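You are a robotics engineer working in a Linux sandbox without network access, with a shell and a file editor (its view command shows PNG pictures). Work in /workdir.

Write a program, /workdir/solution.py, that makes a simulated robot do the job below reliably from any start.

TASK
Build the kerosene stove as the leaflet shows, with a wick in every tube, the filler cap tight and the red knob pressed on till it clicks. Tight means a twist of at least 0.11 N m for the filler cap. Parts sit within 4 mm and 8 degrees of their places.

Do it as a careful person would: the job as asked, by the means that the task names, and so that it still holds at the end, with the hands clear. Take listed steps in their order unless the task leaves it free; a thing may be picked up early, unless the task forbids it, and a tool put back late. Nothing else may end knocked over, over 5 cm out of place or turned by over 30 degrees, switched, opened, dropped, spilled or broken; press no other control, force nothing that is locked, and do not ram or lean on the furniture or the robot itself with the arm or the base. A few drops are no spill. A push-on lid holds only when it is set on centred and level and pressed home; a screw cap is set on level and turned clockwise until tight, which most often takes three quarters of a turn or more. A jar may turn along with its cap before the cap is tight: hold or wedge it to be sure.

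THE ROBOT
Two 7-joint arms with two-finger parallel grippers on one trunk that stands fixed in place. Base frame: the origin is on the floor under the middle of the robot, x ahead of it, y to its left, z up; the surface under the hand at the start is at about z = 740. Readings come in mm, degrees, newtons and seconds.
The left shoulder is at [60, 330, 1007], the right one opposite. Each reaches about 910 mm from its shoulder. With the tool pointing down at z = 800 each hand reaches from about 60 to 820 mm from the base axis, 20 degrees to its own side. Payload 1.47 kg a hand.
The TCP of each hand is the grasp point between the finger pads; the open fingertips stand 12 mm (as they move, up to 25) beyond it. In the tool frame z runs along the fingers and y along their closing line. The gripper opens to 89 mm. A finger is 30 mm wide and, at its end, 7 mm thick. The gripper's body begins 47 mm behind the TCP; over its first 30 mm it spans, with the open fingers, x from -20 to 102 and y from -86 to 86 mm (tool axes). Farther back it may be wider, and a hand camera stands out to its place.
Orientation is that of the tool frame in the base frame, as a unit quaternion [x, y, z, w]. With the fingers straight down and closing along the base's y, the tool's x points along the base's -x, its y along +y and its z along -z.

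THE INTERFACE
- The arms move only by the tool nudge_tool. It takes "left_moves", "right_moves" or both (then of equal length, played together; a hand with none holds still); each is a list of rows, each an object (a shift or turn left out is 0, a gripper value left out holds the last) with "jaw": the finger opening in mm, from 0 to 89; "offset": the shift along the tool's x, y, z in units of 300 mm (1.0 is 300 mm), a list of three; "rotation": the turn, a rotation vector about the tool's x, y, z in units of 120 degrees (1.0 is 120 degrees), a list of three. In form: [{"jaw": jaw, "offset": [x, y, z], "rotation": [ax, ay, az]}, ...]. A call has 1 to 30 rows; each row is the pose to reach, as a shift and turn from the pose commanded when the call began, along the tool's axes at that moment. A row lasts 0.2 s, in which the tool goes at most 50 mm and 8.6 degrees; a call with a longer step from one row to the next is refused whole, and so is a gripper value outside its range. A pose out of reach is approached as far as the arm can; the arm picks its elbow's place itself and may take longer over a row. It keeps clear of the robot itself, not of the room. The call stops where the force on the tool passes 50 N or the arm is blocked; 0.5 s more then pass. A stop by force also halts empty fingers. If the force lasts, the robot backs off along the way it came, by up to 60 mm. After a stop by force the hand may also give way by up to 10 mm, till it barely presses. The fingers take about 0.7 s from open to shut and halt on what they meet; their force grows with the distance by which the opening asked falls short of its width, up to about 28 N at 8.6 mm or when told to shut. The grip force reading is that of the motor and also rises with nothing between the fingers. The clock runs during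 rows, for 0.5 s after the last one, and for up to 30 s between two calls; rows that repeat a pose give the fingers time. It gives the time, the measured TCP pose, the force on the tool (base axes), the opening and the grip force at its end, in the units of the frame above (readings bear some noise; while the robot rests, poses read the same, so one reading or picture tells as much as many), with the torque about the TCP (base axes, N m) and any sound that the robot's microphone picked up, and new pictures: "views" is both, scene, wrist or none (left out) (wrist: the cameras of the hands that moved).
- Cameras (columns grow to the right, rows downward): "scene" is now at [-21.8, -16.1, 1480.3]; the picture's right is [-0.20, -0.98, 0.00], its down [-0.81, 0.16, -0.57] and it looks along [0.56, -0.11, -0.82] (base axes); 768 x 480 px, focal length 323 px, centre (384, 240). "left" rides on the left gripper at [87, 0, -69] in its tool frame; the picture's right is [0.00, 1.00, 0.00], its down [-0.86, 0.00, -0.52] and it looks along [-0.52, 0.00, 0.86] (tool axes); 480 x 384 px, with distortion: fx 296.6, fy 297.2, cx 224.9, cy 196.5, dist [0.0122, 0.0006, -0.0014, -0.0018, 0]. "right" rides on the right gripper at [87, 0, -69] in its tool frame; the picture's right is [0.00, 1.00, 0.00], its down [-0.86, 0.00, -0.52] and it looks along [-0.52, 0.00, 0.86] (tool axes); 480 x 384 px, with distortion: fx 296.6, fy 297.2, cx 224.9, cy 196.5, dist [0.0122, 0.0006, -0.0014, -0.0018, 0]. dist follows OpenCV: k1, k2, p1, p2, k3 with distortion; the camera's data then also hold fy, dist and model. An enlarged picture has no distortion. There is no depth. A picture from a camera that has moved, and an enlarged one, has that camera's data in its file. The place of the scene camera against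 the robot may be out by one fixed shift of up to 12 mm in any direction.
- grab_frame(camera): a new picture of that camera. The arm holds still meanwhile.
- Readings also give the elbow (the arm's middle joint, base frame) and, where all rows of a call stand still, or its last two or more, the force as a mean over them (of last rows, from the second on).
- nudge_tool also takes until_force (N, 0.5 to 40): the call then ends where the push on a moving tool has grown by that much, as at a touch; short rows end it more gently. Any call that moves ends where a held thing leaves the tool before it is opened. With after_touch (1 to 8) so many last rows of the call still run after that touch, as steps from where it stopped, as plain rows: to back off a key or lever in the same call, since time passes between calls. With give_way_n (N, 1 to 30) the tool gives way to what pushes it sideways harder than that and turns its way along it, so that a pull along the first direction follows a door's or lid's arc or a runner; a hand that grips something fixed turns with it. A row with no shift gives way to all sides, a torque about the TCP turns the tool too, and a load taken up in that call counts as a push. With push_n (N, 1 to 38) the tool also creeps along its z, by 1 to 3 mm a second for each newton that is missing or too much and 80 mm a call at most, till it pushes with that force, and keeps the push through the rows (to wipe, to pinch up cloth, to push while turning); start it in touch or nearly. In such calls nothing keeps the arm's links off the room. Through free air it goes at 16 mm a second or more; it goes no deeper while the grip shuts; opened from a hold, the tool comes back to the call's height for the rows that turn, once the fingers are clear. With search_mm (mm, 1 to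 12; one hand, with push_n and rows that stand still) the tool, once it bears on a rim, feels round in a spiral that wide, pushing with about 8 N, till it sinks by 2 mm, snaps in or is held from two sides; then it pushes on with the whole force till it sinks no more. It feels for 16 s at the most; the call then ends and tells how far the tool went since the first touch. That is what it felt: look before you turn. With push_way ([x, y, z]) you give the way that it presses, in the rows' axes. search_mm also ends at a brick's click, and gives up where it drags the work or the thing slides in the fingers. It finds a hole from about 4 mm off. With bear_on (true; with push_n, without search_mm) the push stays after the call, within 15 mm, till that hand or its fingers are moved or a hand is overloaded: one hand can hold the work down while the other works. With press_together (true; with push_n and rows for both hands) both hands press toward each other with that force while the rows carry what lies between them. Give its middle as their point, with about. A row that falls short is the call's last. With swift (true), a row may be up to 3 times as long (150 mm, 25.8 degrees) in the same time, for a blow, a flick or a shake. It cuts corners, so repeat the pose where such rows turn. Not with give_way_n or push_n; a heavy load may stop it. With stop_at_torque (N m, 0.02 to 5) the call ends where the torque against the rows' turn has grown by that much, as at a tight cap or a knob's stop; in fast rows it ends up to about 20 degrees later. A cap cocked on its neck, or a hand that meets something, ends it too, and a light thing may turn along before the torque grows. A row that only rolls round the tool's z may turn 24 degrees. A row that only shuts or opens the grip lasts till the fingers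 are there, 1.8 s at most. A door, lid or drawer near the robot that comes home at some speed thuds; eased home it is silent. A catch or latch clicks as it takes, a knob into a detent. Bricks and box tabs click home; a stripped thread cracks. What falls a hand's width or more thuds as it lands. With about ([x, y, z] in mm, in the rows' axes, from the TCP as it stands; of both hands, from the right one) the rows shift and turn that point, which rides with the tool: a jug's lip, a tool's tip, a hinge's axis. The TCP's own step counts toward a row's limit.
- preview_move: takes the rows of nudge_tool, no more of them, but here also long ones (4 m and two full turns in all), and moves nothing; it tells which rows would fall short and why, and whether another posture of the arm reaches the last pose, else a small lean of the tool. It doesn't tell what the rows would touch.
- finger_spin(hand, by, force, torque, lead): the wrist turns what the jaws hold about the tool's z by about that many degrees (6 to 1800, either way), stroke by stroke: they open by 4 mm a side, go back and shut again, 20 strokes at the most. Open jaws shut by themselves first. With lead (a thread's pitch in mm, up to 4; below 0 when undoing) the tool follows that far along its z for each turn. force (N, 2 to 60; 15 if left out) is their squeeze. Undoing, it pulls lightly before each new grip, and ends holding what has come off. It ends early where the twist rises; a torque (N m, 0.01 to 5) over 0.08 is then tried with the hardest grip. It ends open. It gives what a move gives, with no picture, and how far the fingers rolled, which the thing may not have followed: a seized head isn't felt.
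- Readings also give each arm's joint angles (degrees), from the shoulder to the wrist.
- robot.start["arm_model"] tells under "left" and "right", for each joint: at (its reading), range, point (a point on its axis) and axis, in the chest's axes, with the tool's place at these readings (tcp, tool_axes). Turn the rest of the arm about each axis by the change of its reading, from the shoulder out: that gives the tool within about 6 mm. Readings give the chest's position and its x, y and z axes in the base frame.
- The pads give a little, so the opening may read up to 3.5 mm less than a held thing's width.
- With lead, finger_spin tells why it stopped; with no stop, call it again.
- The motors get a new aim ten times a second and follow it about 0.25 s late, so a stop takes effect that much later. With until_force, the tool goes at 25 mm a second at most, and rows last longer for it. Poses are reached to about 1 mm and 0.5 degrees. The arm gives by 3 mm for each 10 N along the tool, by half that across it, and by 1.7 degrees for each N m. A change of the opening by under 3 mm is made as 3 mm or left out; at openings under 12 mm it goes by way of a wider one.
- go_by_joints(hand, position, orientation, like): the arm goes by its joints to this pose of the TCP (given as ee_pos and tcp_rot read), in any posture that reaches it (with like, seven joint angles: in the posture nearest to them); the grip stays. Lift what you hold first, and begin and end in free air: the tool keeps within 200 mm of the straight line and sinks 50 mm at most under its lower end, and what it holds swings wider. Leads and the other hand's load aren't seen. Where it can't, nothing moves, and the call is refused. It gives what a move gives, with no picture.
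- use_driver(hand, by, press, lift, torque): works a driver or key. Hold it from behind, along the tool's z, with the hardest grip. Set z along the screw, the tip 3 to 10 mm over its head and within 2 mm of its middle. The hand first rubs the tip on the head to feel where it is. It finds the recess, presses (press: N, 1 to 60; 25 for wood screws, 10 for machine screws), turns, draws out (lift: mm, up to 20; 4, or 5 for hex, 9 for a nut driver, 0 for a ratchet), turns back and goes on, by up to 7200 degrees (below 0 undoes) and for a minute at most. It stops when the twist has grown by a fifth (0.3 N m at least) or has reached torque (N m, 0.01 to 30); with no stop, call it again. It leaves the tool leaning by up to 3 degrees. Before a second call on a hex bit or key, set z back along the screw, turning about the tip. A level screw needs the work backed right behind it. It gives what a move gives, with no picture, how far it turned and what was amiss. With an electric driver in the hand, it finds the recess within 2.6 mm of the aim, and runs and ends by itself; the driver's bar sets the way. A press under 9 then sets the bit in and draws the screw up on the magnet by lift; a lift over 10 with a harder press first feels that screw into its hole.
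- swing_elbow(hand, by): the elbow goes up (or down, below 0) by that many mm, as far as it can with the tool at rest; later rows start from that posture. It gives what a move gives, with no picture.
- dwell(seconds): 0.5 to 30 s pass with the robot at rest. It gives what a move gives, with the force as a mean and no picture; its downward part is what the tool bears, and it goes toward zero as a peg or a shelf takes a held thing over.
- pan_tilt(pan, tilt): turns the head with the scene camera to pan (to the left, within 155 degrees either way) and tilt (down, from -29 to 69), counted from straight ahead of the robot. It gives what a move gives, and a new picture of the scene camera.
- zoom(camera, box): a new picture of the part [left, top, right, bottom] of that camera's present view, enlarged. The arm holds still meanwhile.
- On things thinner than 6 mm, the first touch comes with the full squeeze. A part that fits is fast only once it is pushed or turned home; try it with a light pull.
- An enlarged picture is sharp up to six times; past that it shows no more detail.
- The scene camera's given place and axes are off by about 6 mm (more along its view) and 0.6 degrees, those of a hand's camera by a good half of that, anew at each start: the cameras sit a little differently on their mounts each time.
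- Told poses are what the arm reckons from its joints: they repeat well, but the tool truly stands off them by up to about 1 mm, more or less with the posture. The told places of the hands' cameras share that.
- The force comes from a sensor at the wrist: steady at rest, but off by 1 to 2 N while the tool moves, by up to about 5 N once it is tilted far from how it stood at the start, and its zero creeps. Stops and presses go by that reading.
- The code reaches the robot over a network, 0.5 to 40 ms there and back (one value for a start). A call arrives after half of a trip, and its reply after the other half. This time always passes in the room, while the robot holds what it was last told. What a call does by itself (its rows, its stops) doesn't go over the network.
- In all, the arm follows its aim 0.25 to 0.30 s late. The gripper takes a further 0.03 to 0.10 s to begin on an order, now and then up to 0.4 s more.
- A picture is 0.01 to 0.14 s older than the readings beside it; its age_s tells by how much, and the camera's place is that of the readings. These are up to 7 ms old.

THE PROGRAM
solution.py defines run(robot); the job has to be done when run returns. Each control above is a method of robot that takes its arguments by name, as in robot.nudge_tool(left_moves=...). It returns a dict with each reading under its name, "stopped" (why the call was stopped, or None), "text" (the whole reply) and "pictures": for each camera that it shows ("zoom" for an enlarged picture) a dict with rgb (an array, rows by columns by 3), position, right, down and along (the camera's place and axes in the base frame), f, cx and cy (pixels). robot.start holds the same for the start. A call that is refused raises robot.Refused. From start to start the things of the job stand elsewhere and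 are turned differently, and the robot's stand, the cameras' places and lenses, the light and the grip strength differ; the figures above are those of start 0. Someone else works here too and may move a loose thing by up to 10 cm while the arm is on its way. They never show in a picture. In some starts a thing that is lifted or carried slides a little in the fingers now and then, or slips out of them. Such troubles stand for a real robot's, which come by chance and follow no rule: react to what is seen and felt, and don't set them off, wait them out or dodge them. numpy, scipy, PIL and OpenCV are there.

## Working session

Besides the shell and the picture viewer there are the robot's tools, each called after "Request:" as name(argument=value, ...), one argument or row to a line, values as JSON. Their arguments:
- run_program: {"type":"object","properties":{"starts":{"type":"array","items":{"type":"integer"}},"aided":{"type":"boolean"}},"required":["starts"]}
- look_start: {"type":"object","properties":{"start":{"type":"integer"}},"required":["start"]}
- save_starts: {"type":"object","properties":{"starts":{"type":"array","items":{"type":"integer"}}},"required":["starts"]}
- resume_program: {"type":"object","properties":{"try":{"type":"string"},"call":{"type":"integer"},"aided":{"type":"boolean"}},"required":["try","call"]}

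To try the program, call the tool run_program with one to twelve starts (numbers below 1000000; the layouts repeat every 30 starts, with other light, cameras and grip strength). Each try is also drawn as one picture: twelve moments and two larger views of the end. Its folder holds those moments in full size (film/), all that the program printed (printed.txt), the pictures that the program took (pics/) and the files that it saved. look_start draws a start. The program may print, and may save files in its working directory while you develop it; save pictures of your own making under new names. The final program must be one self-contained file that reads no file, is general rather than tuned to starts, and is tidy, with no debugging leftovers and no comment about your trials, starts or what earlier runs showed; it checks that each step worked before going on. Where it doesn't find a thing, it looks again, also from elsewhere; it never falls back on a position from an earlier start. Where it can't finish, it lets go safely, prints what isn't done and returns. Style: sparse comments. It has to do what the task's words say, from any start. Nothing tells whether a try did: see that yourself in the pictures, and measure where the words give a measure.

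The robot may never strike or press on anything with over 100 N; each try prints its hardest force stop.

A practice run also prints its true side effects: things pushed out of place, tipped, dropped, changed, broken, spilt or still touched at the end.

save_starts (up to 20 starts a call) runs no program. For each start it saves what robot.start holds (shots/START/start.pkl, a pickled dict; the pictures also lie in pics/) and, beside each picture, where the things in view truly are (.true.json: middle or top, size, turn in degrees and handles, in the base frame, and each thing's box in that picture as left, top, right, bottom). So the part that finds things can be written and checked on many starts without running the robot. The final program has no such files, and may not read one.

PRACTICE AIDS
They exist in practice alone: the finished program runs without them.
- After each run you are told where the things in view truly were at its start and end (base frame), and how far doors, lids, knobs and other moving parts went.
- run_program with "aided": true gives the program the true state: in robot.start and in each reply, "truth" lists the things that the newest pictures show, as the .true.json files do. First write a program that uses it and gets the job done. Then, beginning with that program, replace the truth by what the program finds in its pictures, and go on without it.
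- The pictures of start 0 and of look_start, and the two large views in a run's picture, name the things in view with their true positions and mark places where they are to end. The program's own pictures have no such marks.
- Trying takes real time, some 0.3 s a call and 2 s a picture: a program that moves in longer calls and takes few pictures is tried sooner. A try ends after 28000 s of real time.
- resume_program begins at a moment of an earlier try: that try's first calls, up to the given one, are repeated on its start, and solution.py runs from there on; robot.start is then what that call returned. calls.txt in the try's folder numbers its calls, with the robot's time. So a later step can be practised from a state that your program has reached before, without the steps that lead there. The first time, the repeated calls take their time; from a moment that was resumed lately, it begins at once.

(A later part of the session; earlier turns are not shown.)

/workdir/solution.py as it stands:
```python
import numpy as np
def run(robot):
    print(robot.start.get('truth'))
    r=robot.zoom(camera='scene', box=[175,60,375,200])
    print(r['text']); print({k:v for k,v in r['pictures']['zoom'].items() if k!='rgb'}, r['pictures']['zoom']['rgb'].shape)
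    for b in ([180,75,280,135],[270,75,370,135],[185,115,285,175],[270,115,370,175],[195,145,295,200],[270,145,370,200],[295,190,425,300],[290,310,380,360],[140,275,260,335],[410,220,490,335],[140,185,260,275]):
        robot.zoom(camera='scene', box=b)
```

View /workdir/view/a.png

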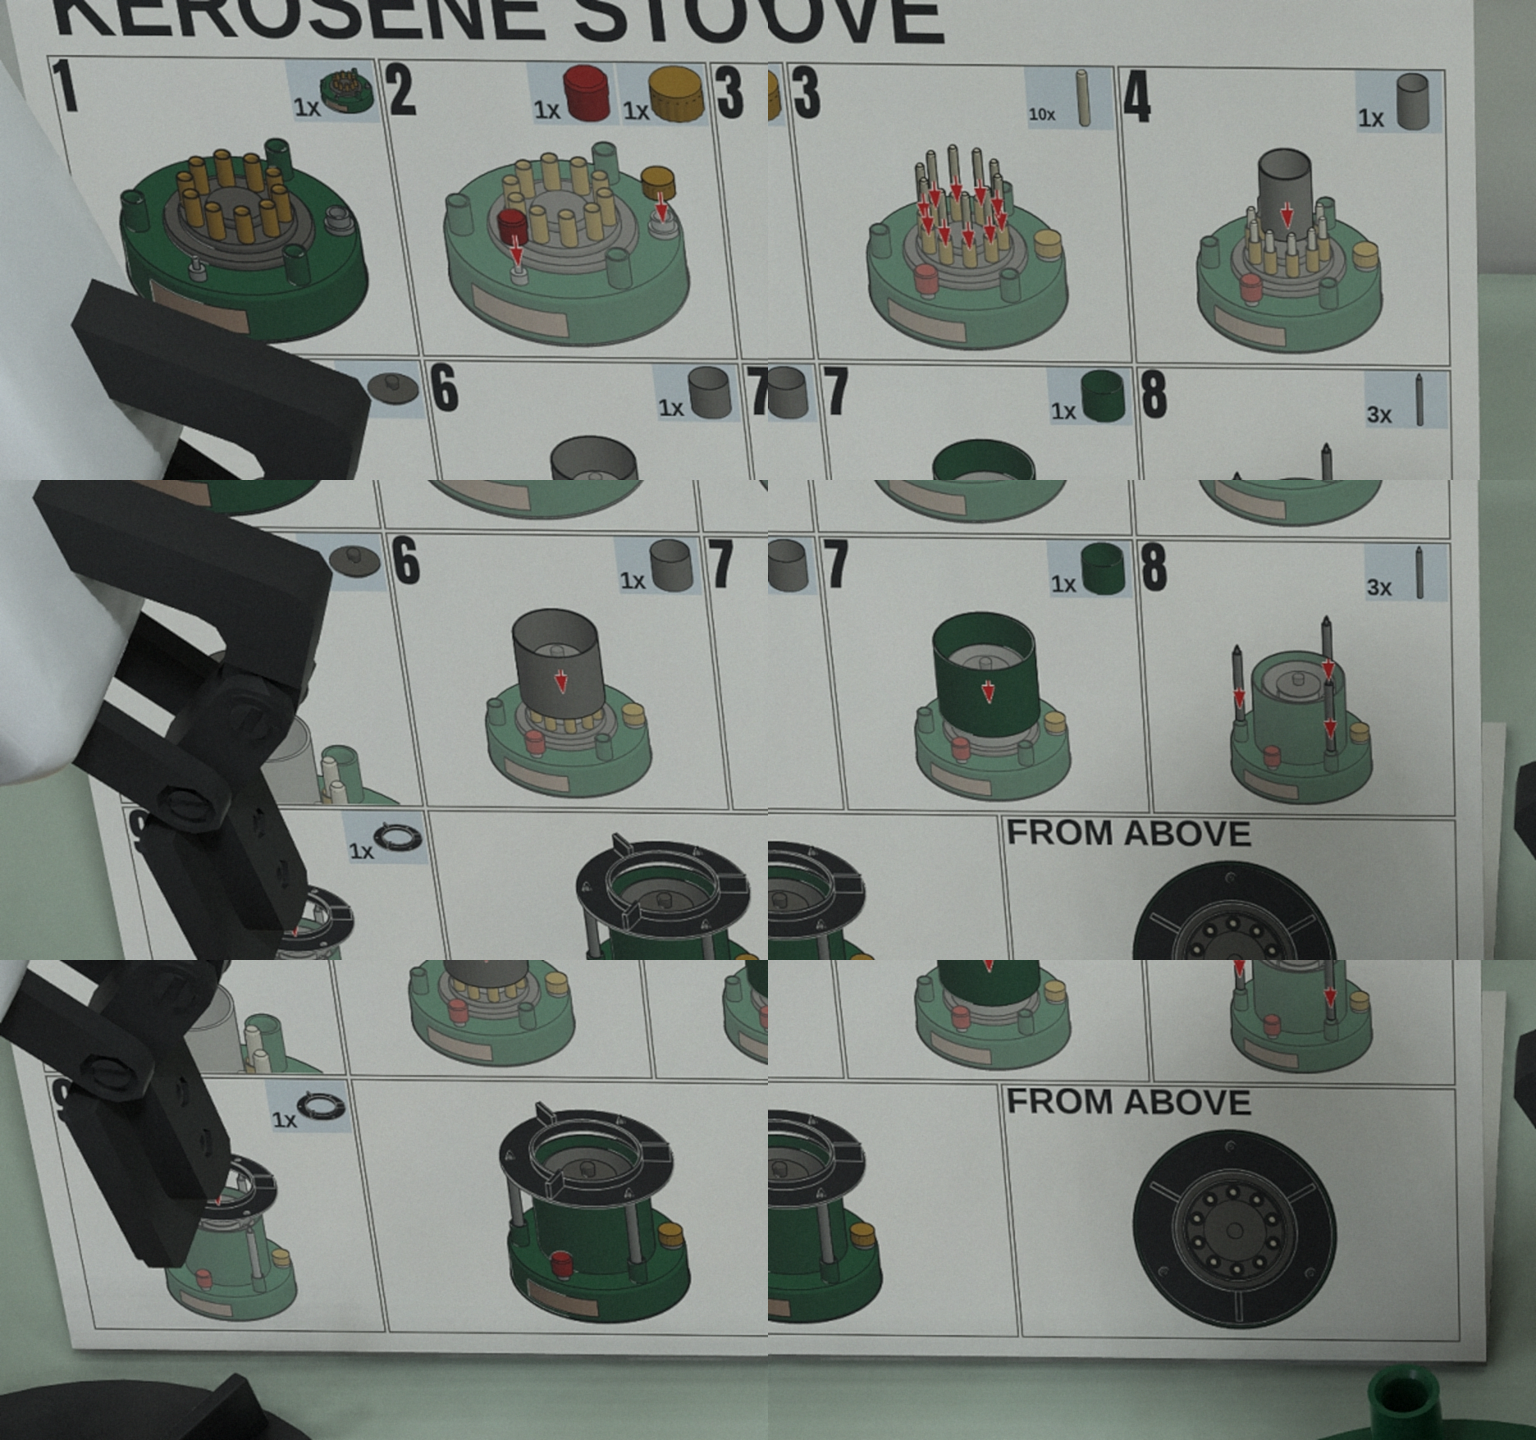

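View /workdir/view/b.png

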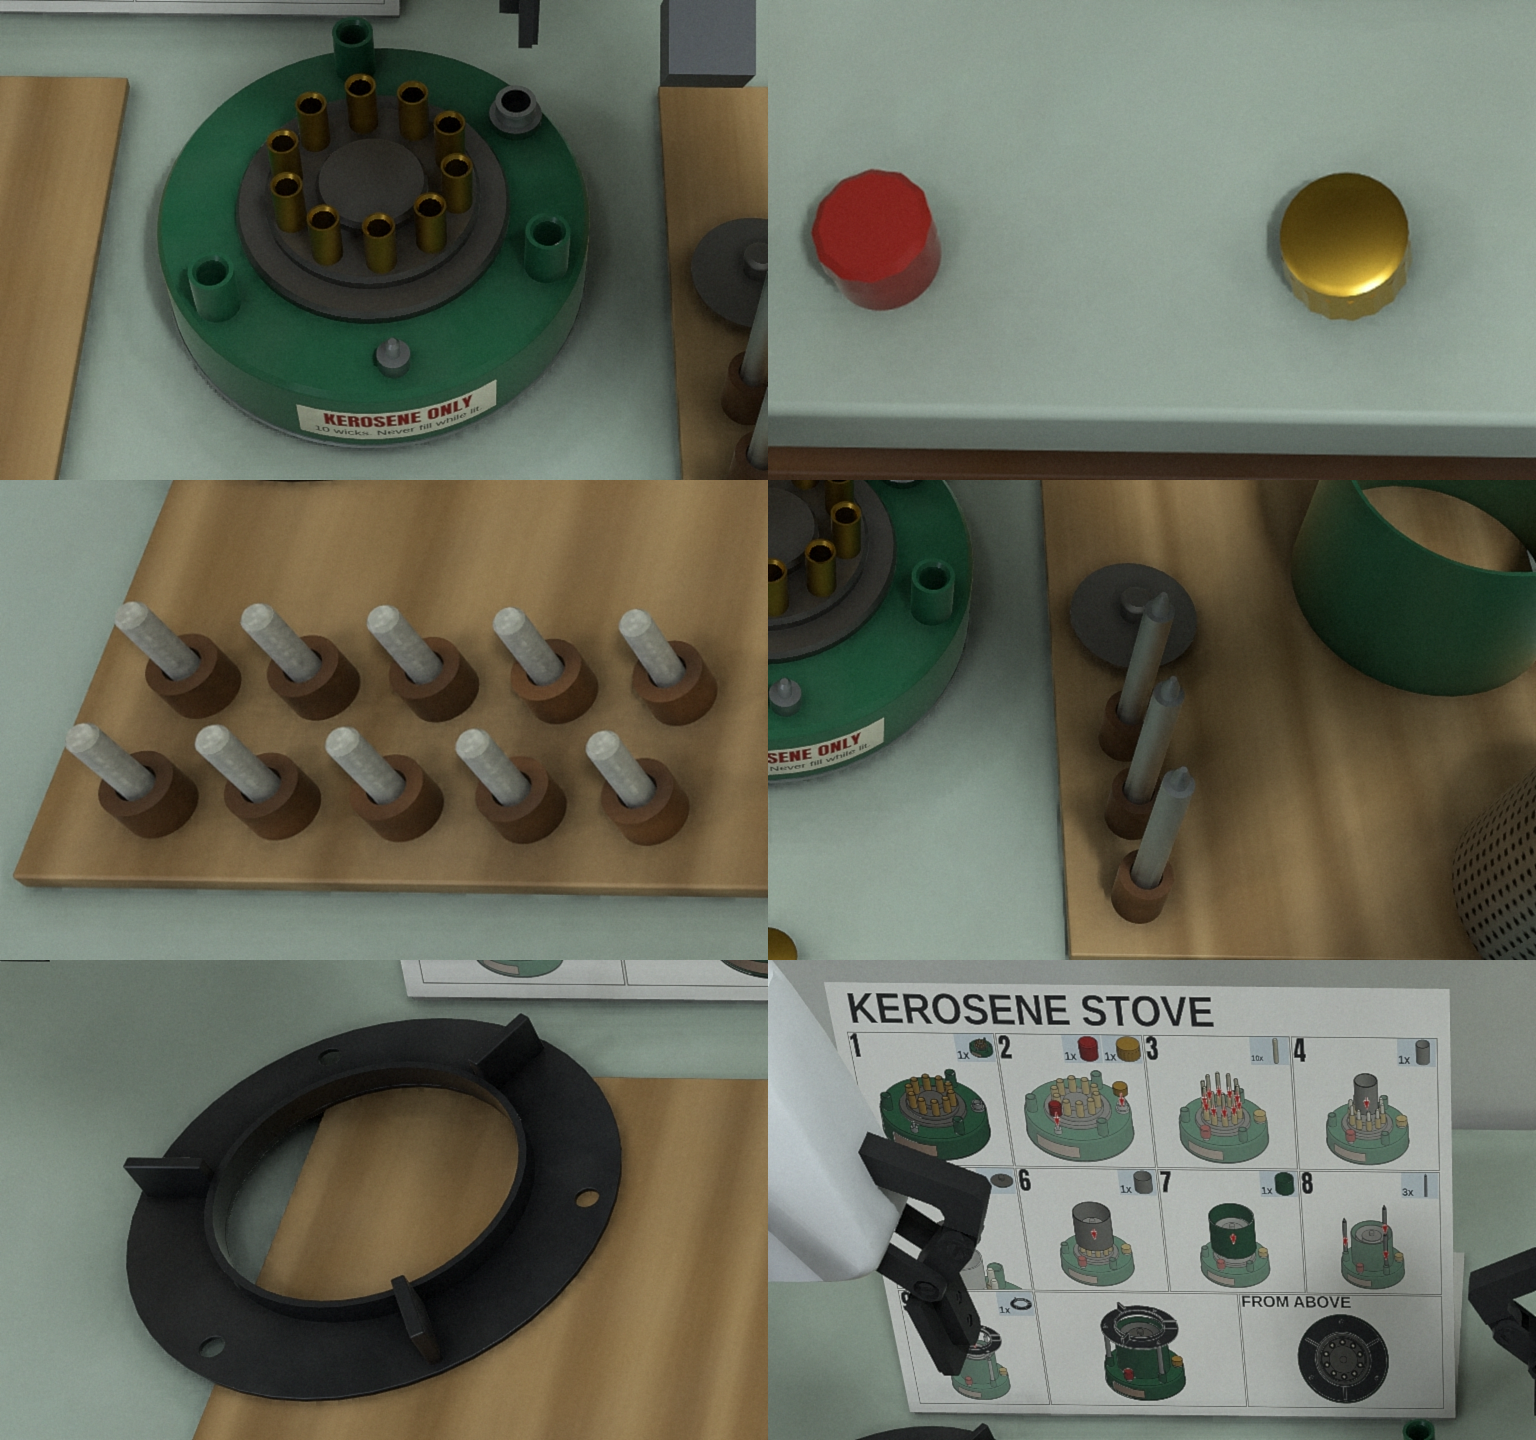

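View /workdir/view/m1.png

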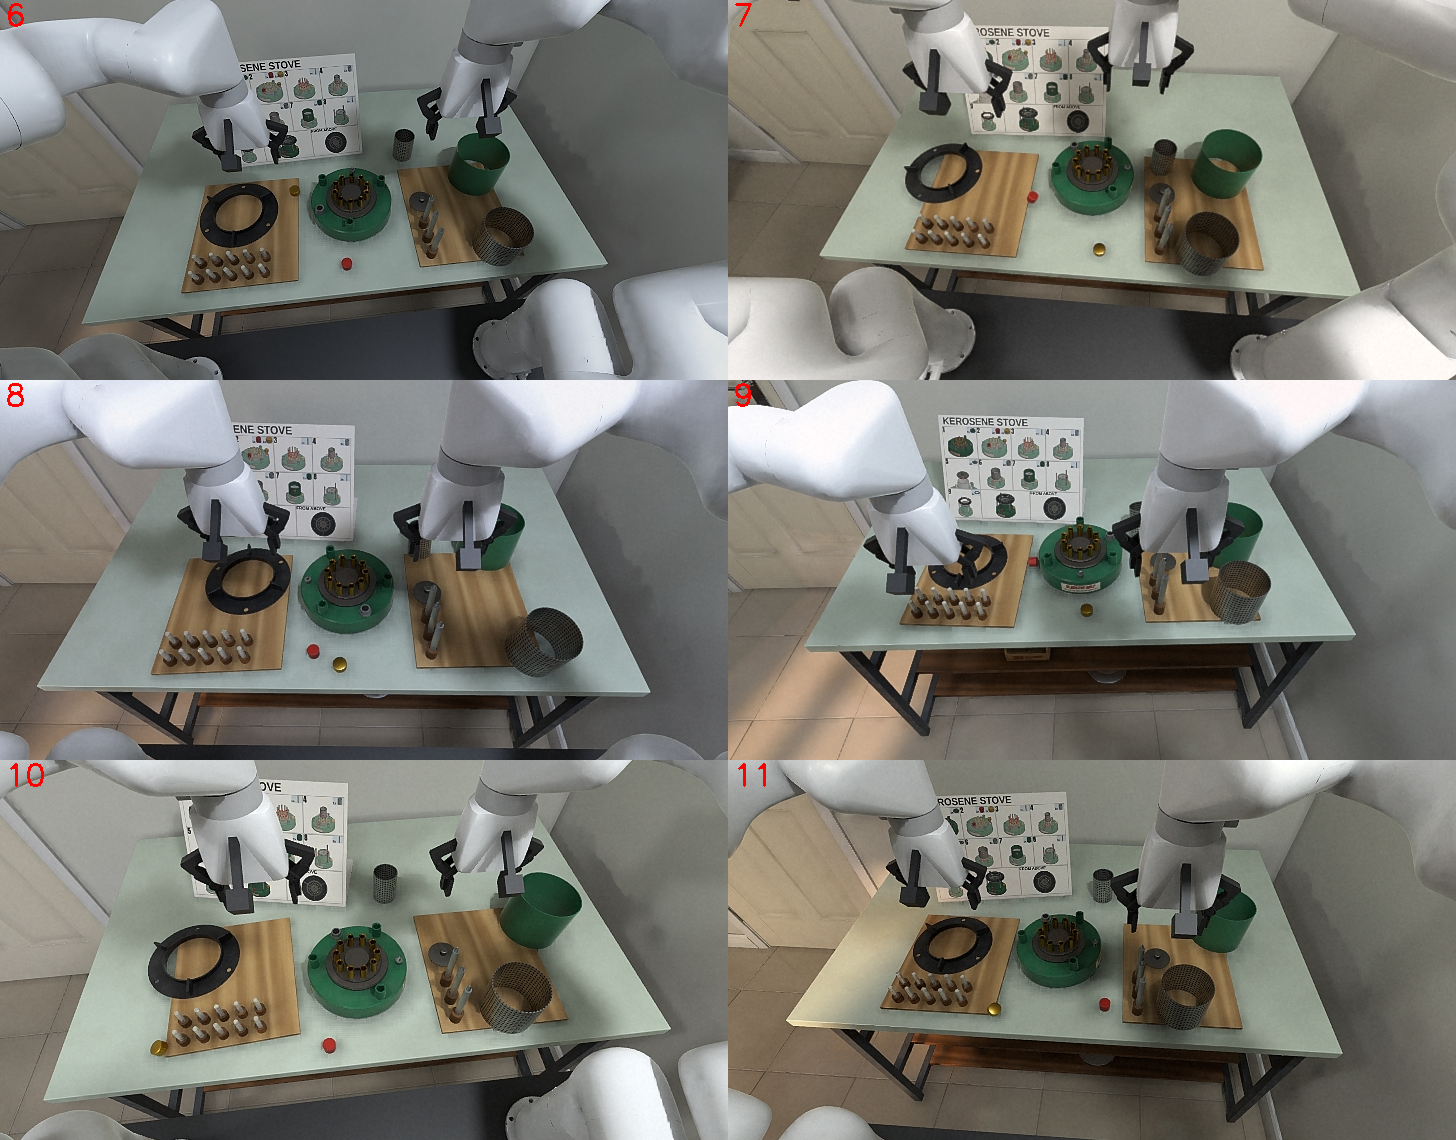

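View /workdir/view/m2.png

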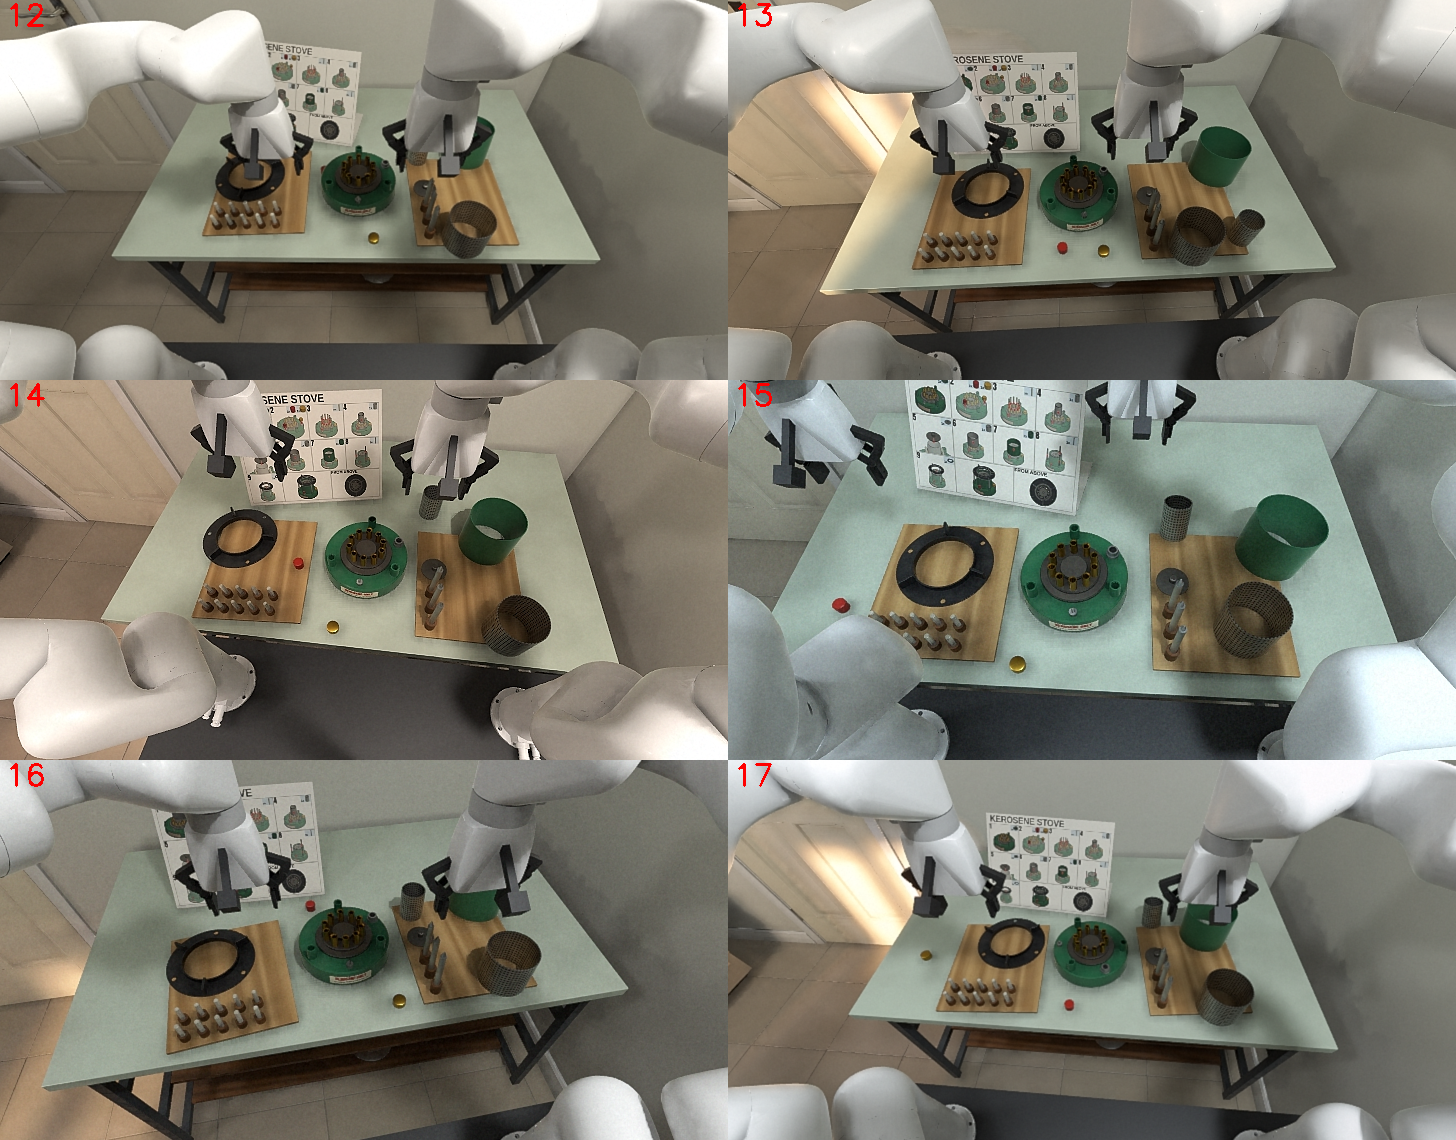

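View /workdir/view/m3.png

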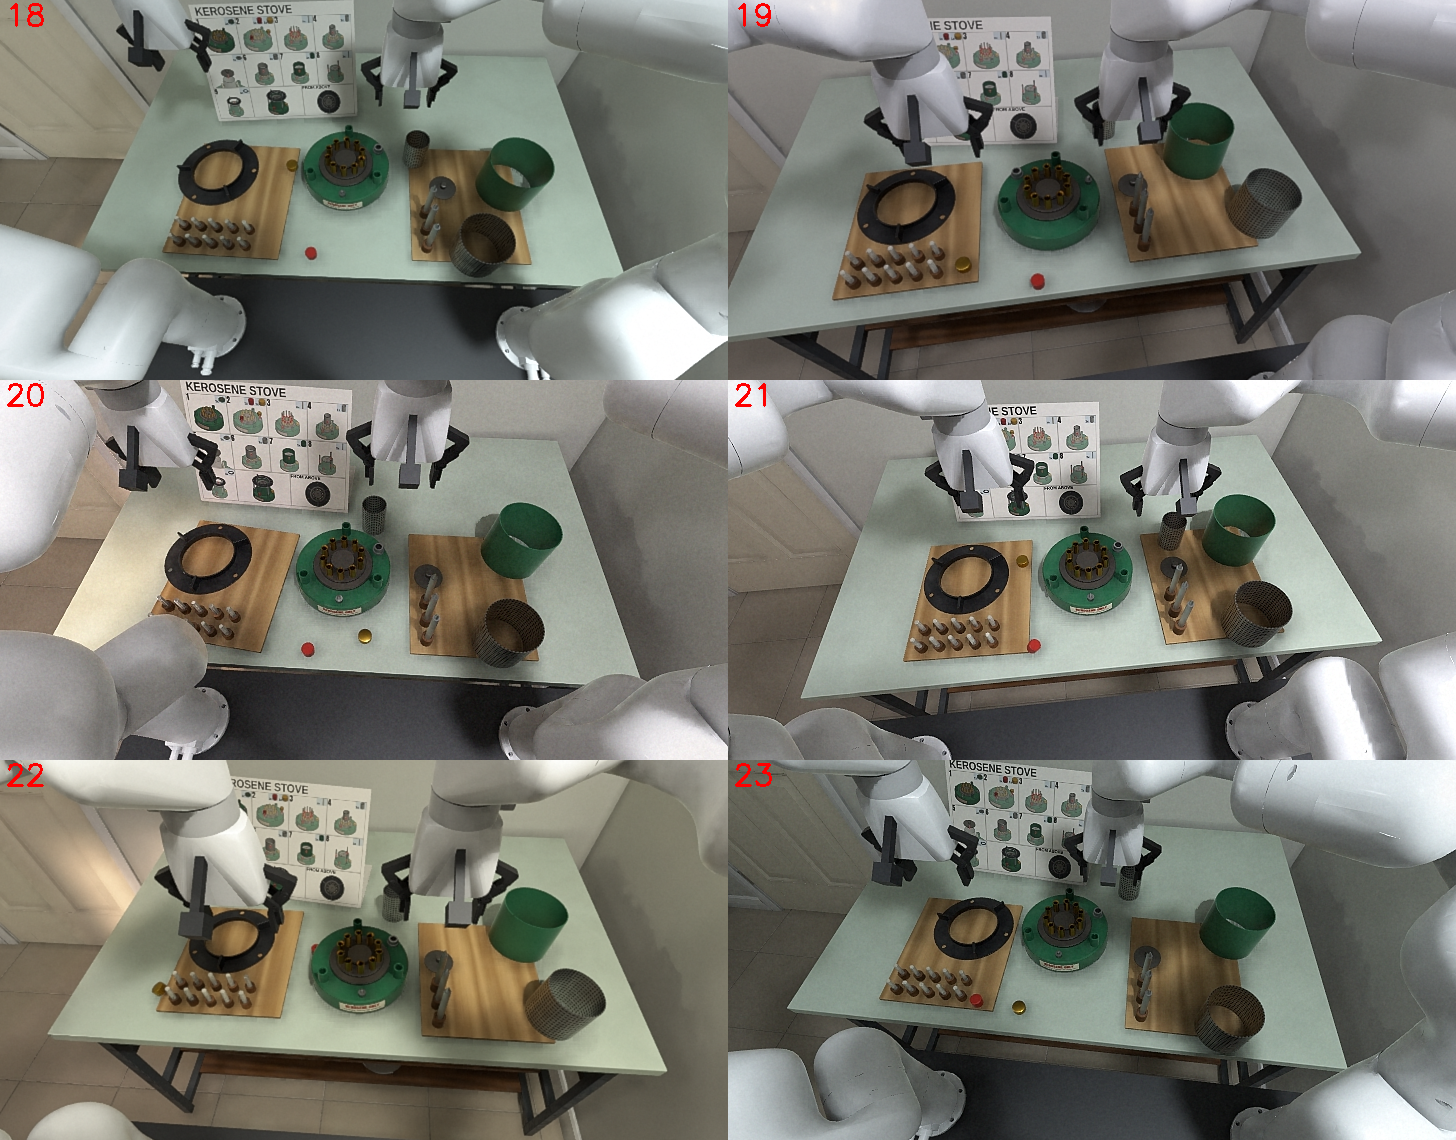

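View /workdir/view/m4.png

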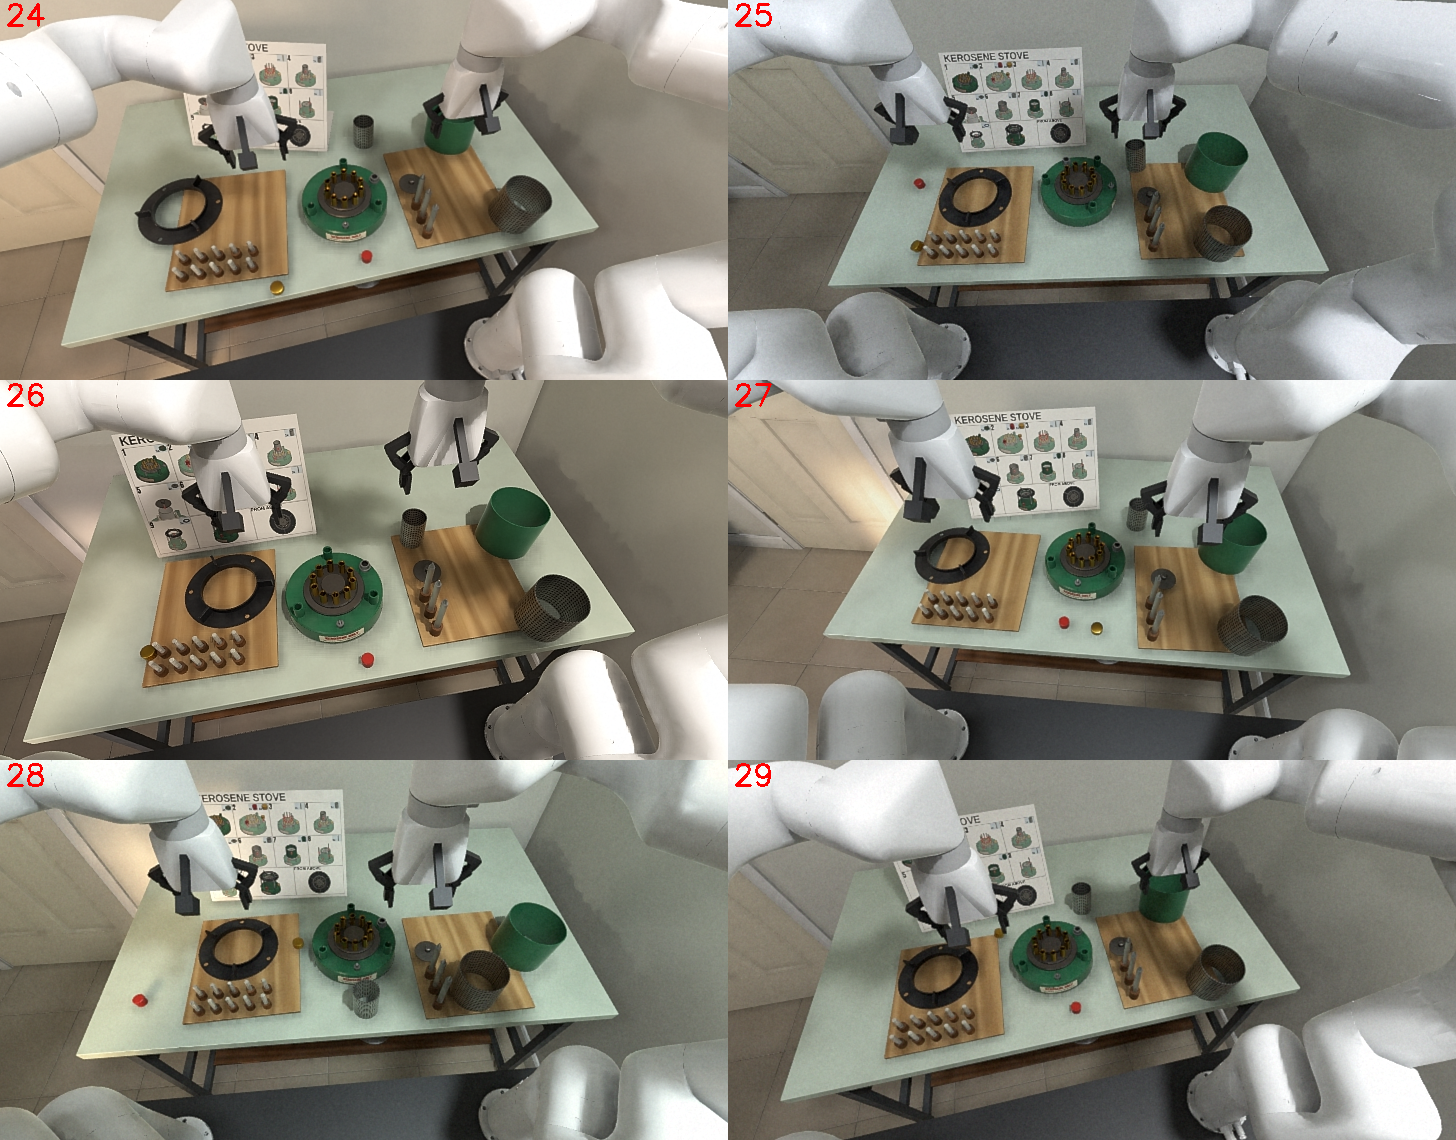

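```bash
cd /workdir; cat > dev/xlib.py <<'E'
import numpy as np, time
from scipy.spatial.transform import Rotation as Rot
DOWN=np.diag([-1.,1.,-1.])
def rz(a): return Rot.from_euler('z',a,degrees=True).as_matrix()
def ry(a): return Rot.from_euler('y',a,degrees=True).as_matrix()
def rx(a): return Rot.from_euler('x',a,degrees=True).as_matrix()
class X:
    def __init__(s,robot):
        s.r=robot; s.last=robot.start
    def pose(s,h):
        return np.array(s.last[h+'_ee_pos'],float), Rot.from_quat(s.last[h+'_tcp_rot']).as_matrix()
    def rows(s,h,p,R,jaw=None,v=40,w=8,hold=0):
        p0,R0=s.pose(h)
        p=p0 if p is None else np.array(p,float); R=R0 if R is None else R
        d=R0.T@(p-p0); rv=Rot.from_matrix(R0.T@R).as_rotvec(degrees=True)
        n=max(1,int(np.ceil(max(np.linalg.norm(d)/v,np.linalg.norm(rv)/w))))
        out=[]
        for i in list(range(1,n+1))+[n]*hold:
            row={'offset':list(d*i/n/300),'rotation':list(rv*i/n/120)}
            if jaw is not None: row['jaw']=jaw
            out.append(row)
        return out
    def go(s,h,p=None,R=None,jaw=None,v=40,w=8,hold=0,say=True,**k):
        while True:
            rows=s.rows(h,p,R,jaw,v,w,hold)
            t=time.time()
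            s.last=s.r.nudge_tool(**{h+'_moves':rows[:30]},**k)
            if len(rows)<=30 or s.last['stopped']: break
        if say: s.say(h,'go %d rows %.1fs'%(len(rows),time.time()-t))
        return s.last
    def say(s,h,tag=''):
        L=s.last
        print(tag,'t',L['time'],h,L[h+'_ee_pos'],L[h+'_tcp_rot'],'F',L[h+'_ft_force'],'T',L[h+'_ft_torque'],'w',L[h+'_width'],L[h+'_gripper_force'],'q',L[h+'_joint angles'],L['stopped'])
    def cam(s,h):
        p,R=s.pose(h)
        return p+R@np.array([87,0,-69.]), R@np.array([[0,1,0],[-.8563,0,-.5166],[-.5166,0,.8563]]).T
    def zoom_at(s,h,P,rad):
        c,C=s.cam(h); q=C.T@(np.array(P,float)-c)
        u,v=225+297*q[0]/q[2],196+297*q[1]/q[2]; r=297*rad/q[2]
        box=[max(0,u-r*1.25),max(0,v-r),min(480,u+r*1.25),min(384,v+r)]
        t=time.time()
        z=s.r.zoom(camera=h,box=[int(b) for b in box])
        print('zoom',[int(b) for b in box],z['pictures']['zoom']['rgb'].shape,'%.1fs'%(time.time()-t))
        return z
    def aim(s,h,P,dist,yaw,tilt=0,up=0,**k):
        R=rz(yaw)@DOWN@ry(tilt)
        al=R@ry(up)@np.array([-.5166,0,.8563])
        return s.go(h,np.array(P,float)-al*dist-R@np.array([87,0,-69.]),R,**k)
E
cat dev/xlib.py > solution.py; cat >> solution.py <<'E'
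def run(robot):
    x=X(robot); T=[476,62,835]
    x.go('right',[400,-400,1050])
    r=x.aim('left',T,260,0,up=10,views='wrist'); print(r['text']); print([k for k in r])
    x.zoom_at('left',T,120); x.zoom_at('left',T,60)
    for yaw in (-30,30,60,90,130,170):
        R=rz(yaw)@DOWN
        print(robot.preview_move(left_moves=x.rows('left',None,R,w=20))['text'])
    for yaw in (-45,-90,-135,-180):
        x.aim('left',T,260,yaw,up=10,views='wrist'); x.zoom_at('left',T,120); x.zoom_at('left',T,60)
    x.aim('left',T,260,-180,tilt=-20,up=10,views='both'); x.zoom_at('left',T,120); x.zoom_at('left',T,60)
    x.go('left',jaw=10,hold=3,views='both')
    x.go('left',jaw=0,hold=3,views='both')
E
```

```text
(no output)
```

Request:
run_program(
  starts=[1],
)

```text
start 1: the program ran to its end; ended at 14 s after 27 calls; force stops 0; side effects: none; picture: runs/005_start1/film.png
truly, at the start (base frame, mm): stove tank middle [476.0, 62.0, 790.0], turned -81.0 degrees; wick middle [295.0, 455.0, 776.0], turned -90.0 degrees; wick middle [295.0, 415.0, 776.0], turned -90.0 degrees; wick middle [295.0, 375.0, 776.0], turned -90.0 degrees; wick middle [295.0, 335.0, 776.0], turned -90.0 degrees; wick middle [295.0, 295.0, 776.0], turned -90.0 degrees; wick middle [337.0, 455.0, 776.0], turned -90.0 degrees; wick middle [337.0, 415.0, 776.0], turned -90.0 degrees; wick middle [337.0, 375.0, 776.0], turned -90.0 degrees; wick middle [337.0, 335.0, 776.0], turned -90.0 degrees; wick middle [337.0, 295.0, 776.0], turned -90.0 degrees; inner sleeve middle [754.0, -74.0, 782.0], turned 17.0 degrees; outer sleeve middle [298.0, -350.0, 797.0], turned 171.0 degrees; heat shield middle [493.0, -308.0, 806.0], turned 175.0 degrees; flame spreader middle [463.0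, -140.0, 762.0], turned -90.0 degrees; stove leg middle [300.0, -130.0, 818.0], turned -90.0 degrees
truly, at the end (base frame, mm): stove tank middle [476.0, 62.0, 790.0], turned -81.0 degrees; wick middle [295.0, 415.0, 776.0], turned -90.0 degrees; wick middle [295.0, 375.0, 776.0], turned -90.0 degrees; wick middle [295.0, 335.0, 776.0], turned -90.0 degrees; wick middle [295.0, 295.0, 776.0], turned -90.0 degrees; wick middle [337.0, 455.0, 776.0], turned -90.0 degrees; wick middle [337.0, 415.0, 776.0], turned -90.0 degrees; wick middle [337.0, 375.0, 776.0], turned -90.0 degrees; wick middle [337.0, 335.0, 776.0], turned -90.0 degrees; wick middle [337.0, 295.0, 776.0], turned -90.0 degrees; inner sleeve middle [754.0, -74.0, 782.0], turned 17.0 degrees; outer sleeve middle [298.0, -350.0, 797.0], turned 171.0 degrees; heat shield middle [493.0, -308.0, 806.0], turned 175.0 degrees; flame spreader middle [463.0, -140.0, 762.0], turned -90.0 degrees; stove leg middle [300.0, -130.0, 818.0], turned -90.0 degrees; stove leg middle [345.0, -130.0, 818.0], turned -90.0 degrees
osition: [0.0, -0.1, 1007.1]
chest axes: [[1.0, 0.0, 0.0], [0.0, 1.0, 0.0001], [0.0, -0.0001, 1.0]]
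head pan, tilt: [0.5, 55.0]
['stopped', 'text', 'time', 'left_ee_pos', 'left_tcp_rot', 'left_ft_force', 'left_ft_torque', 'left_width', 'left_gripper_force', 'left_joint angles', 'left_elbow', 'right_ee_pos', 'right_tcp_rot', 'right_ft_force', 'right_ft_torque', 'right_width', 'right_gripper_force', 'right_joint angles', 'right_elbow', "left joints allow a turn about the tool's z of", 'chest position', 'chest axes', 'head pan, tilt', 'pictures']
zoom [51, 5, 398, 283] (384, 480, 3) 0.3s
zoom [138, 75, 311, 214] (384, 480, 3) 0.3s
every row is in reach
every row is in reach
every row is in reach
every row is in reach
every row is in reach
every row is in reach
go 6 rows 0.8s t 6.4 left [472.0, 67.3, 1009.0] [0.382, 0.924, -0.001, 0.001] F [0.1, 0.2, -0.1] T [-0.03, 0.01, 0.0] w 88.7 0.0 q [134.9, -32.1, -85.8, 105.7, -32.6, 78.8, -168.0] None
zoom [50, 3, 398, 282] (384, 480, 3) 0.3s
zoom [137, 73, 311, 212] (384, 480, 3) 0.3s
go 6 rows 0.8s t 8.2 left [474.6, 68.8, 1008.2] [0.625, 0.781, -0.001, 0.002] F [0.1, 0.1, 0.2] T [-0.03, 0.02, -0.01] w 88.7 0.1 q [160.6, -92.2, -49.9, 100.2, -84.5, 129.5, -175.4] None
zoom [50, 3, 398, 282] (384, 480, 3) 0.3s
zoom [137, 73, 311, 213] (384, 480, 3) 0.4s
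go 8 rows 0.6s t 9.1 left [474.2, 68.3, 1007.6] [0.627, 0.779, 0.001, 0.001] F [-0.1, 0.0, 0.2] T [-0.01, 0.0, -0.01] w 88.7 0.1 q [166.3, -98.0, -43.3, 100.0, -91.2, 137.2, -175.4] None
zoom [50, 4, 399, 283] (384, 480, 3) 0.3s
zoom [137, 74, 312, 213] (384, 480, 3) 0.3s
go 13 rows 0.5s t 9.9 left [474.6, 68.5, 1007.6] [0.627, 0.779, 0.001, 0.001] F [0.1, 0.1, 0.3] T [-0.03, 0.02, 0.0] w 88.7 0.1 q [166.3, -98.0, -43.3, 99.9, -91.2, 137.2, -175.5] None
zoom [49, 4, 398, 283] (384, 480, 3) 0.3s
zoom [137, 74, 311, 213] (384, 480, 3) 0.3s
go 13 rows 0.8s t 10.7 left [474.6, 68.5, 1007.5] [0.627, 0.779, 0.001, 0.001] F [0.0, 0.1, 0.2] T [-0.02, 0.01, 0.0] w 88.7 0.2 q [166.3, -98.0, -43.3, 99.9, -91.2, 137.2, -175.5] None
zoom [49, 4, 399, 283] (384, 480, 3) 0.3s
zoom [137, 74, 311, 213] (384, 480, 3) 0.3s
go 4 rows 1.0s t 12.7 left [474.6, 68.5, 1007.5] [0.627, 0.779, 0.001, 0.001] F [0.1, 0.3, 0.1] T [-0.05, 0.02, 0.0] w 10.5 0.1 q [166.3, -98.0, -43.3, 99.9, -91.2, 137.2, -175.5] None
go 4 rows 1.0s t 14.3 left [474.6, 68.5, 1007.5] [0.627, 0.779, 0.001, 0.001] F [0.0, 0.3, 0.5] T [-0.05, 0.01, 0.0] w 0.0 20.3 q [166.3, -98.0, -43.3, 99.9, -91.2, 137.2, -175.5] None
```

```bash
cd /workdir; d=$(ls -d runs/* | tail -1); echo $d; cat $d/printed.txt; ls $d/pics | grep png | tr '\n' ' '
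```

```text
runs/005_start1
go 9 rows 0.7s t 2.4 right [400.1, -399.8, 1049.7] [-0.001, 1.0, 0.001, 0.0] F [0.1, 0.3, 0.1] T [-0.03, 0.01, 0.0] w 88.7 0.0 q [30.3, -31.7, -32.5, 127.4, -16.5, 80.6, -175.5] None
go 7 rows 0.9s t 4.4 left [469.0, 61.3, 1008.5] [0.001, 1.0, 0.002, -0.002] F [-0.1, 0.0, 0.5] T [-0.02, -0.01, 0.0] w 88.7 0.0 q [136.7, -16.2, -95.6, 106.4, -16.9, 73.0, -133.9] None
time: 4.4
left_ee_pos: [469.0, 61.3, 1008.5]
left_tcp_rot: [0.001, 1.0, 0.002, -0.002]
left_ft_force: [-0.1, 0.0, 0.5]
left_ft_torque: [-0.02, -0.01, 0.0]
left_width: 88.7
left_gripper_force: 0.0
left_joint angles: [136.7, -16.2, -95.6, 106.4, -16.9, 73.0, -133.9]
left_elbow: [159.0, 350.8, 1287.1]
right_ee_pos: [399.9, -399.6, 1049.6]
right_tcp_rot: [0.0, 1.0, 0.0, 0.0]
right_ft_force: [0.1, -0.1, 0.0]
right_ft_torque: [0.01, 0.01, 0.0]
right_width: 88.7
right_gripper_force: 0.1
right_joint angles: [30.1, -31.8, -32.2, 127.5, -16.6, 80.5, -175.3]
right_elbow: [-27.0, -413.0, 1278.9]
left joints allow a turn about the tool's z of: [70.0, -320.0]
chest position: [0.0, -0.1, 1007.1]
chest axes: [[1.0, 0.0, 0.0], [0.0, 1.0, 0.0001], [0.0, -0.0001, 1.0]]
head pan, tilt: [0.5, 55.0]
['stopped', 'text', 'time', 'left_ee_pos', 'left_tcp_rot', 'left_ft_force', 'left_ft_torque', 'left_width', 'left_gripper_force', 'left_joint angles', 'left_elbow', 'right_ee_pos', 'right_tcp_rot', 'right_ft_force', 'right_ft_torque', 'right_width', 'right_gripper_force', 'right_joint angles', 'right_elbow', "left joints allow a turn about the tool's z of", 'chest position', 'chest axes', 'head pan, tilt', 'pictures']
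zoom [51, 5, 398, 283] (384, 480, 3) 0.3s
zoom [138, 75, 311, 214] (384, 480, 3) 0.3s
every row is in reach
every row is in reach
every row is in reach
every row is in reach
every row is in reach
every row is in reach
go 6 rows 0.8s t 6.4 left [472.0, 67.3, 1009.0] [0.382, 0.924, -0.001, 0.001] F [0.1, 0.2, -0.1] T [-0.03, 0.01, 0.0] w 88.7 0.0 q [134.9, -32.1, -85.8, 105.7, -32.6, 78.8, -168.0] None
zoom [50, 3, 398, 282] (384, 480, 3) 0.3s
zoom [137, 73, 311, 212] (384, 480, 3) 0.3s
go 6 rows 0.8s t 8.2 left [474.6, 68.8, 1008.2] [0.625, 0.781, -0.001, 0.002] F [0.1, 0.1, 0.2] T [-0.03, 0.02, -0.01] w 88.7 0.1 q [160.6, -92.2, -49.9, 100.2, -84.5, 129.5, -175.4] None
zoom [50, 3, 398, 282] (384, 480, 3) 0.3s
zoom [137, 73, 311, 213] (384, 480, 3) 0.4s
go 8 rows 0.6s t 9.1 left [474.2, 68.3, 1007.6] [0.627, 0.779, 0.001, 0.001] F [-0.1, 0.0, 0.2] T [-0.01, 0.0, -0.01] w 88.7 0.1 q [166.3, -98.0, -43.3, 100.0, -91.2, 137.2, -175.4] None
zoom [50, 4, 399, 283] (384, 480, 3) 0.3s
zoom [137, 74, 312, 213] (384, 480, 3) 0.3s
go 13 rows 0.5s t 9.9 left [474.6, 68.5, 1007.6] [0.627, 0.779, 0.001, 0.001] F [0.1, 0.1, 0.3] T [-0.03, 0.02, 0.0] w 88.7 0.1 q [166.3, -98.0, -43.3, 99.9, -91.2, 137.2, -175.5] None
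zoom [49, 4, 398, 283] (384, 480, 3) 0.3s
zoom [137, 74, 311, 213] (384, 480, 3) 0.3s
go 13 rows 0.8s t 10.7 left [474.6, 68.5, 1007.5] [0.627, 0.779, 0.001, 0.001] F [0.0, 0.1, 0.2] T [-0.02, 0.01, 0.0] w 88.7 0.2 q [166.3, -98.0, -43.3, 99.9, -91.2, 137.2, -175.5] None
zoom [49, 4, 399, 283] (384, 480, 3) 0.3s
zoom [137, 74, 311, 213] (384, 480, 3) 0.3s
go 4 rows 1.0s t 12.7 left [474.6, 68.5, 1007.5] [0.627, 0.779, 0.001, 0.001] F [0.1, 0.3, 0.1] T [-0.05, 0.02, 0.0] w 10.5 0.1 q [166.3, -98.0, -43.3, 99.9, -91.2, 137.2, -175.5] None
go 4 rows 1.0s t 14.3 left [474.6, 68.5, 1007.5] [0.627, 0.779, 0.001, 0.001] F [0.0, 0.3, 0.5] T [-0.05, 0.01, 0.0] w 0.0 20.3 q [166.3, -98.0, -43.3, 99.9, -91.2, 137.2, -175.5] None
000_left.png 000_right.png 000_scene.png 002_left.png 003_zoom.png 004_zoom.png 011_left.png 013_zoom.png 014_zoom.png 015_left.png 016_zoom.png 017_zoom.png 018_left.png 019_zoom.png 020_zoom.png 021_left.png 022_zoom.png 023_zoom.png 024_left.png 024_scene.png 025_zoom.png 026_zoom.png 027_left.png 027_scene.png 028_left.png 028_scene.png 
```

```bash
cd /workdir; cat > dev/mm.py <<'E'
import sys,cv2,numpy as np,glob,os
# usage: mm.py out cols run names...
out,cols,run=sys.argv[1],int(sys.argv[2]),sys.argv[3]
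ims=[]
for n in sys.argv[4:]:
    f=n if os.path.exists(n) else sorted(glob.glob(f'{run}/pics/{n}*.png')+glob.glob(f'{run}/{n}*.png'))[0]
    im=cv2.imread(f)
    g=float(os.environ.get('G',1)); im=(255*(im/255.)**(1/g)).astype(np.uint8)
    s=float(os.environ.get('S',1))
    if s!=1: im=cv2.resize(im,None,fx=s,fy=s,interpolation=cv2.INTER_AREA if s<1 else cv2.INTER_CUBIC)
    cv2.putText(im,os.path.basename(f)[:-4],(3,12),0,.4,(0,0,255),1); ims.append(im)
H=max(i.shape[0] for i in ims);W=max(i.shape[1] for i in ims)
rows=(len(ims)+cols-1)//cols
M=np.zeros((rows*H,cols*W,3),np.uint8)
for k,i in enumerate(ims): M[k//cols*H:k//cols*H+i.shape[0],k%cols*W:k%cols*W+i.shape[1]]=i
cv2.imwrite(f'view/{out}.png',M)
E
python3 dev/mm.py a 3 runs/005_start1 002_left 003 004 027_left 028_left 017; cat runs/005_start1/pics/004_zoom.json runs/005_start1/pics/002_left.json;  cat runs/005_start1/calls.txt | head -20
```

```text
{"position": [382.9, 60.4, 1077.9], "right": [0.0021, 1.0, 0.0023], "down": [0.8568, -0.0029, 0.5157], "along": [0.5157, 0.0009, -0.8568], "f": 823.4, "cx": 240.6, "cy": 335.3, "age_s": 0.032}{"position": [383.1, 60.6, 1077.8], "right": [0.0015, 1.0, 0.0029], "down": [0.8573, -0.0028, 0.5148], "along": [0.5148, 0.0017, -0.8573], "f": 296.6, "cx": 224.9, "cy": 196.5, "fy": 297.2, "dist": [0.0122, 0.0006, -0.0014, -0.0018, 0], "model": "radial", "age_s": 0.026}1 2.4 s nudge_tool
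2 4.4 s nudge_tool
3 4.4 s zoom
4 4.4 s zoom
5 4.4 s preview_move
6 4.5 s preview_move
7 4.5 s preview_move
8 4.5 s preview_move
9 4.5 s preview_move
10 4.5 s preview_move
11 6.4 s nudge_tool
12 6.4 s zoom
13 6.4 s zoom
14 8.2 s nudge_tool
15 8.2 s zoom
16 8.2 s zoom
17 9.1 s nudge_tool
18 9.1 s zoom
19 9.1 s zoom
20 9.9 s nudge_tool
```

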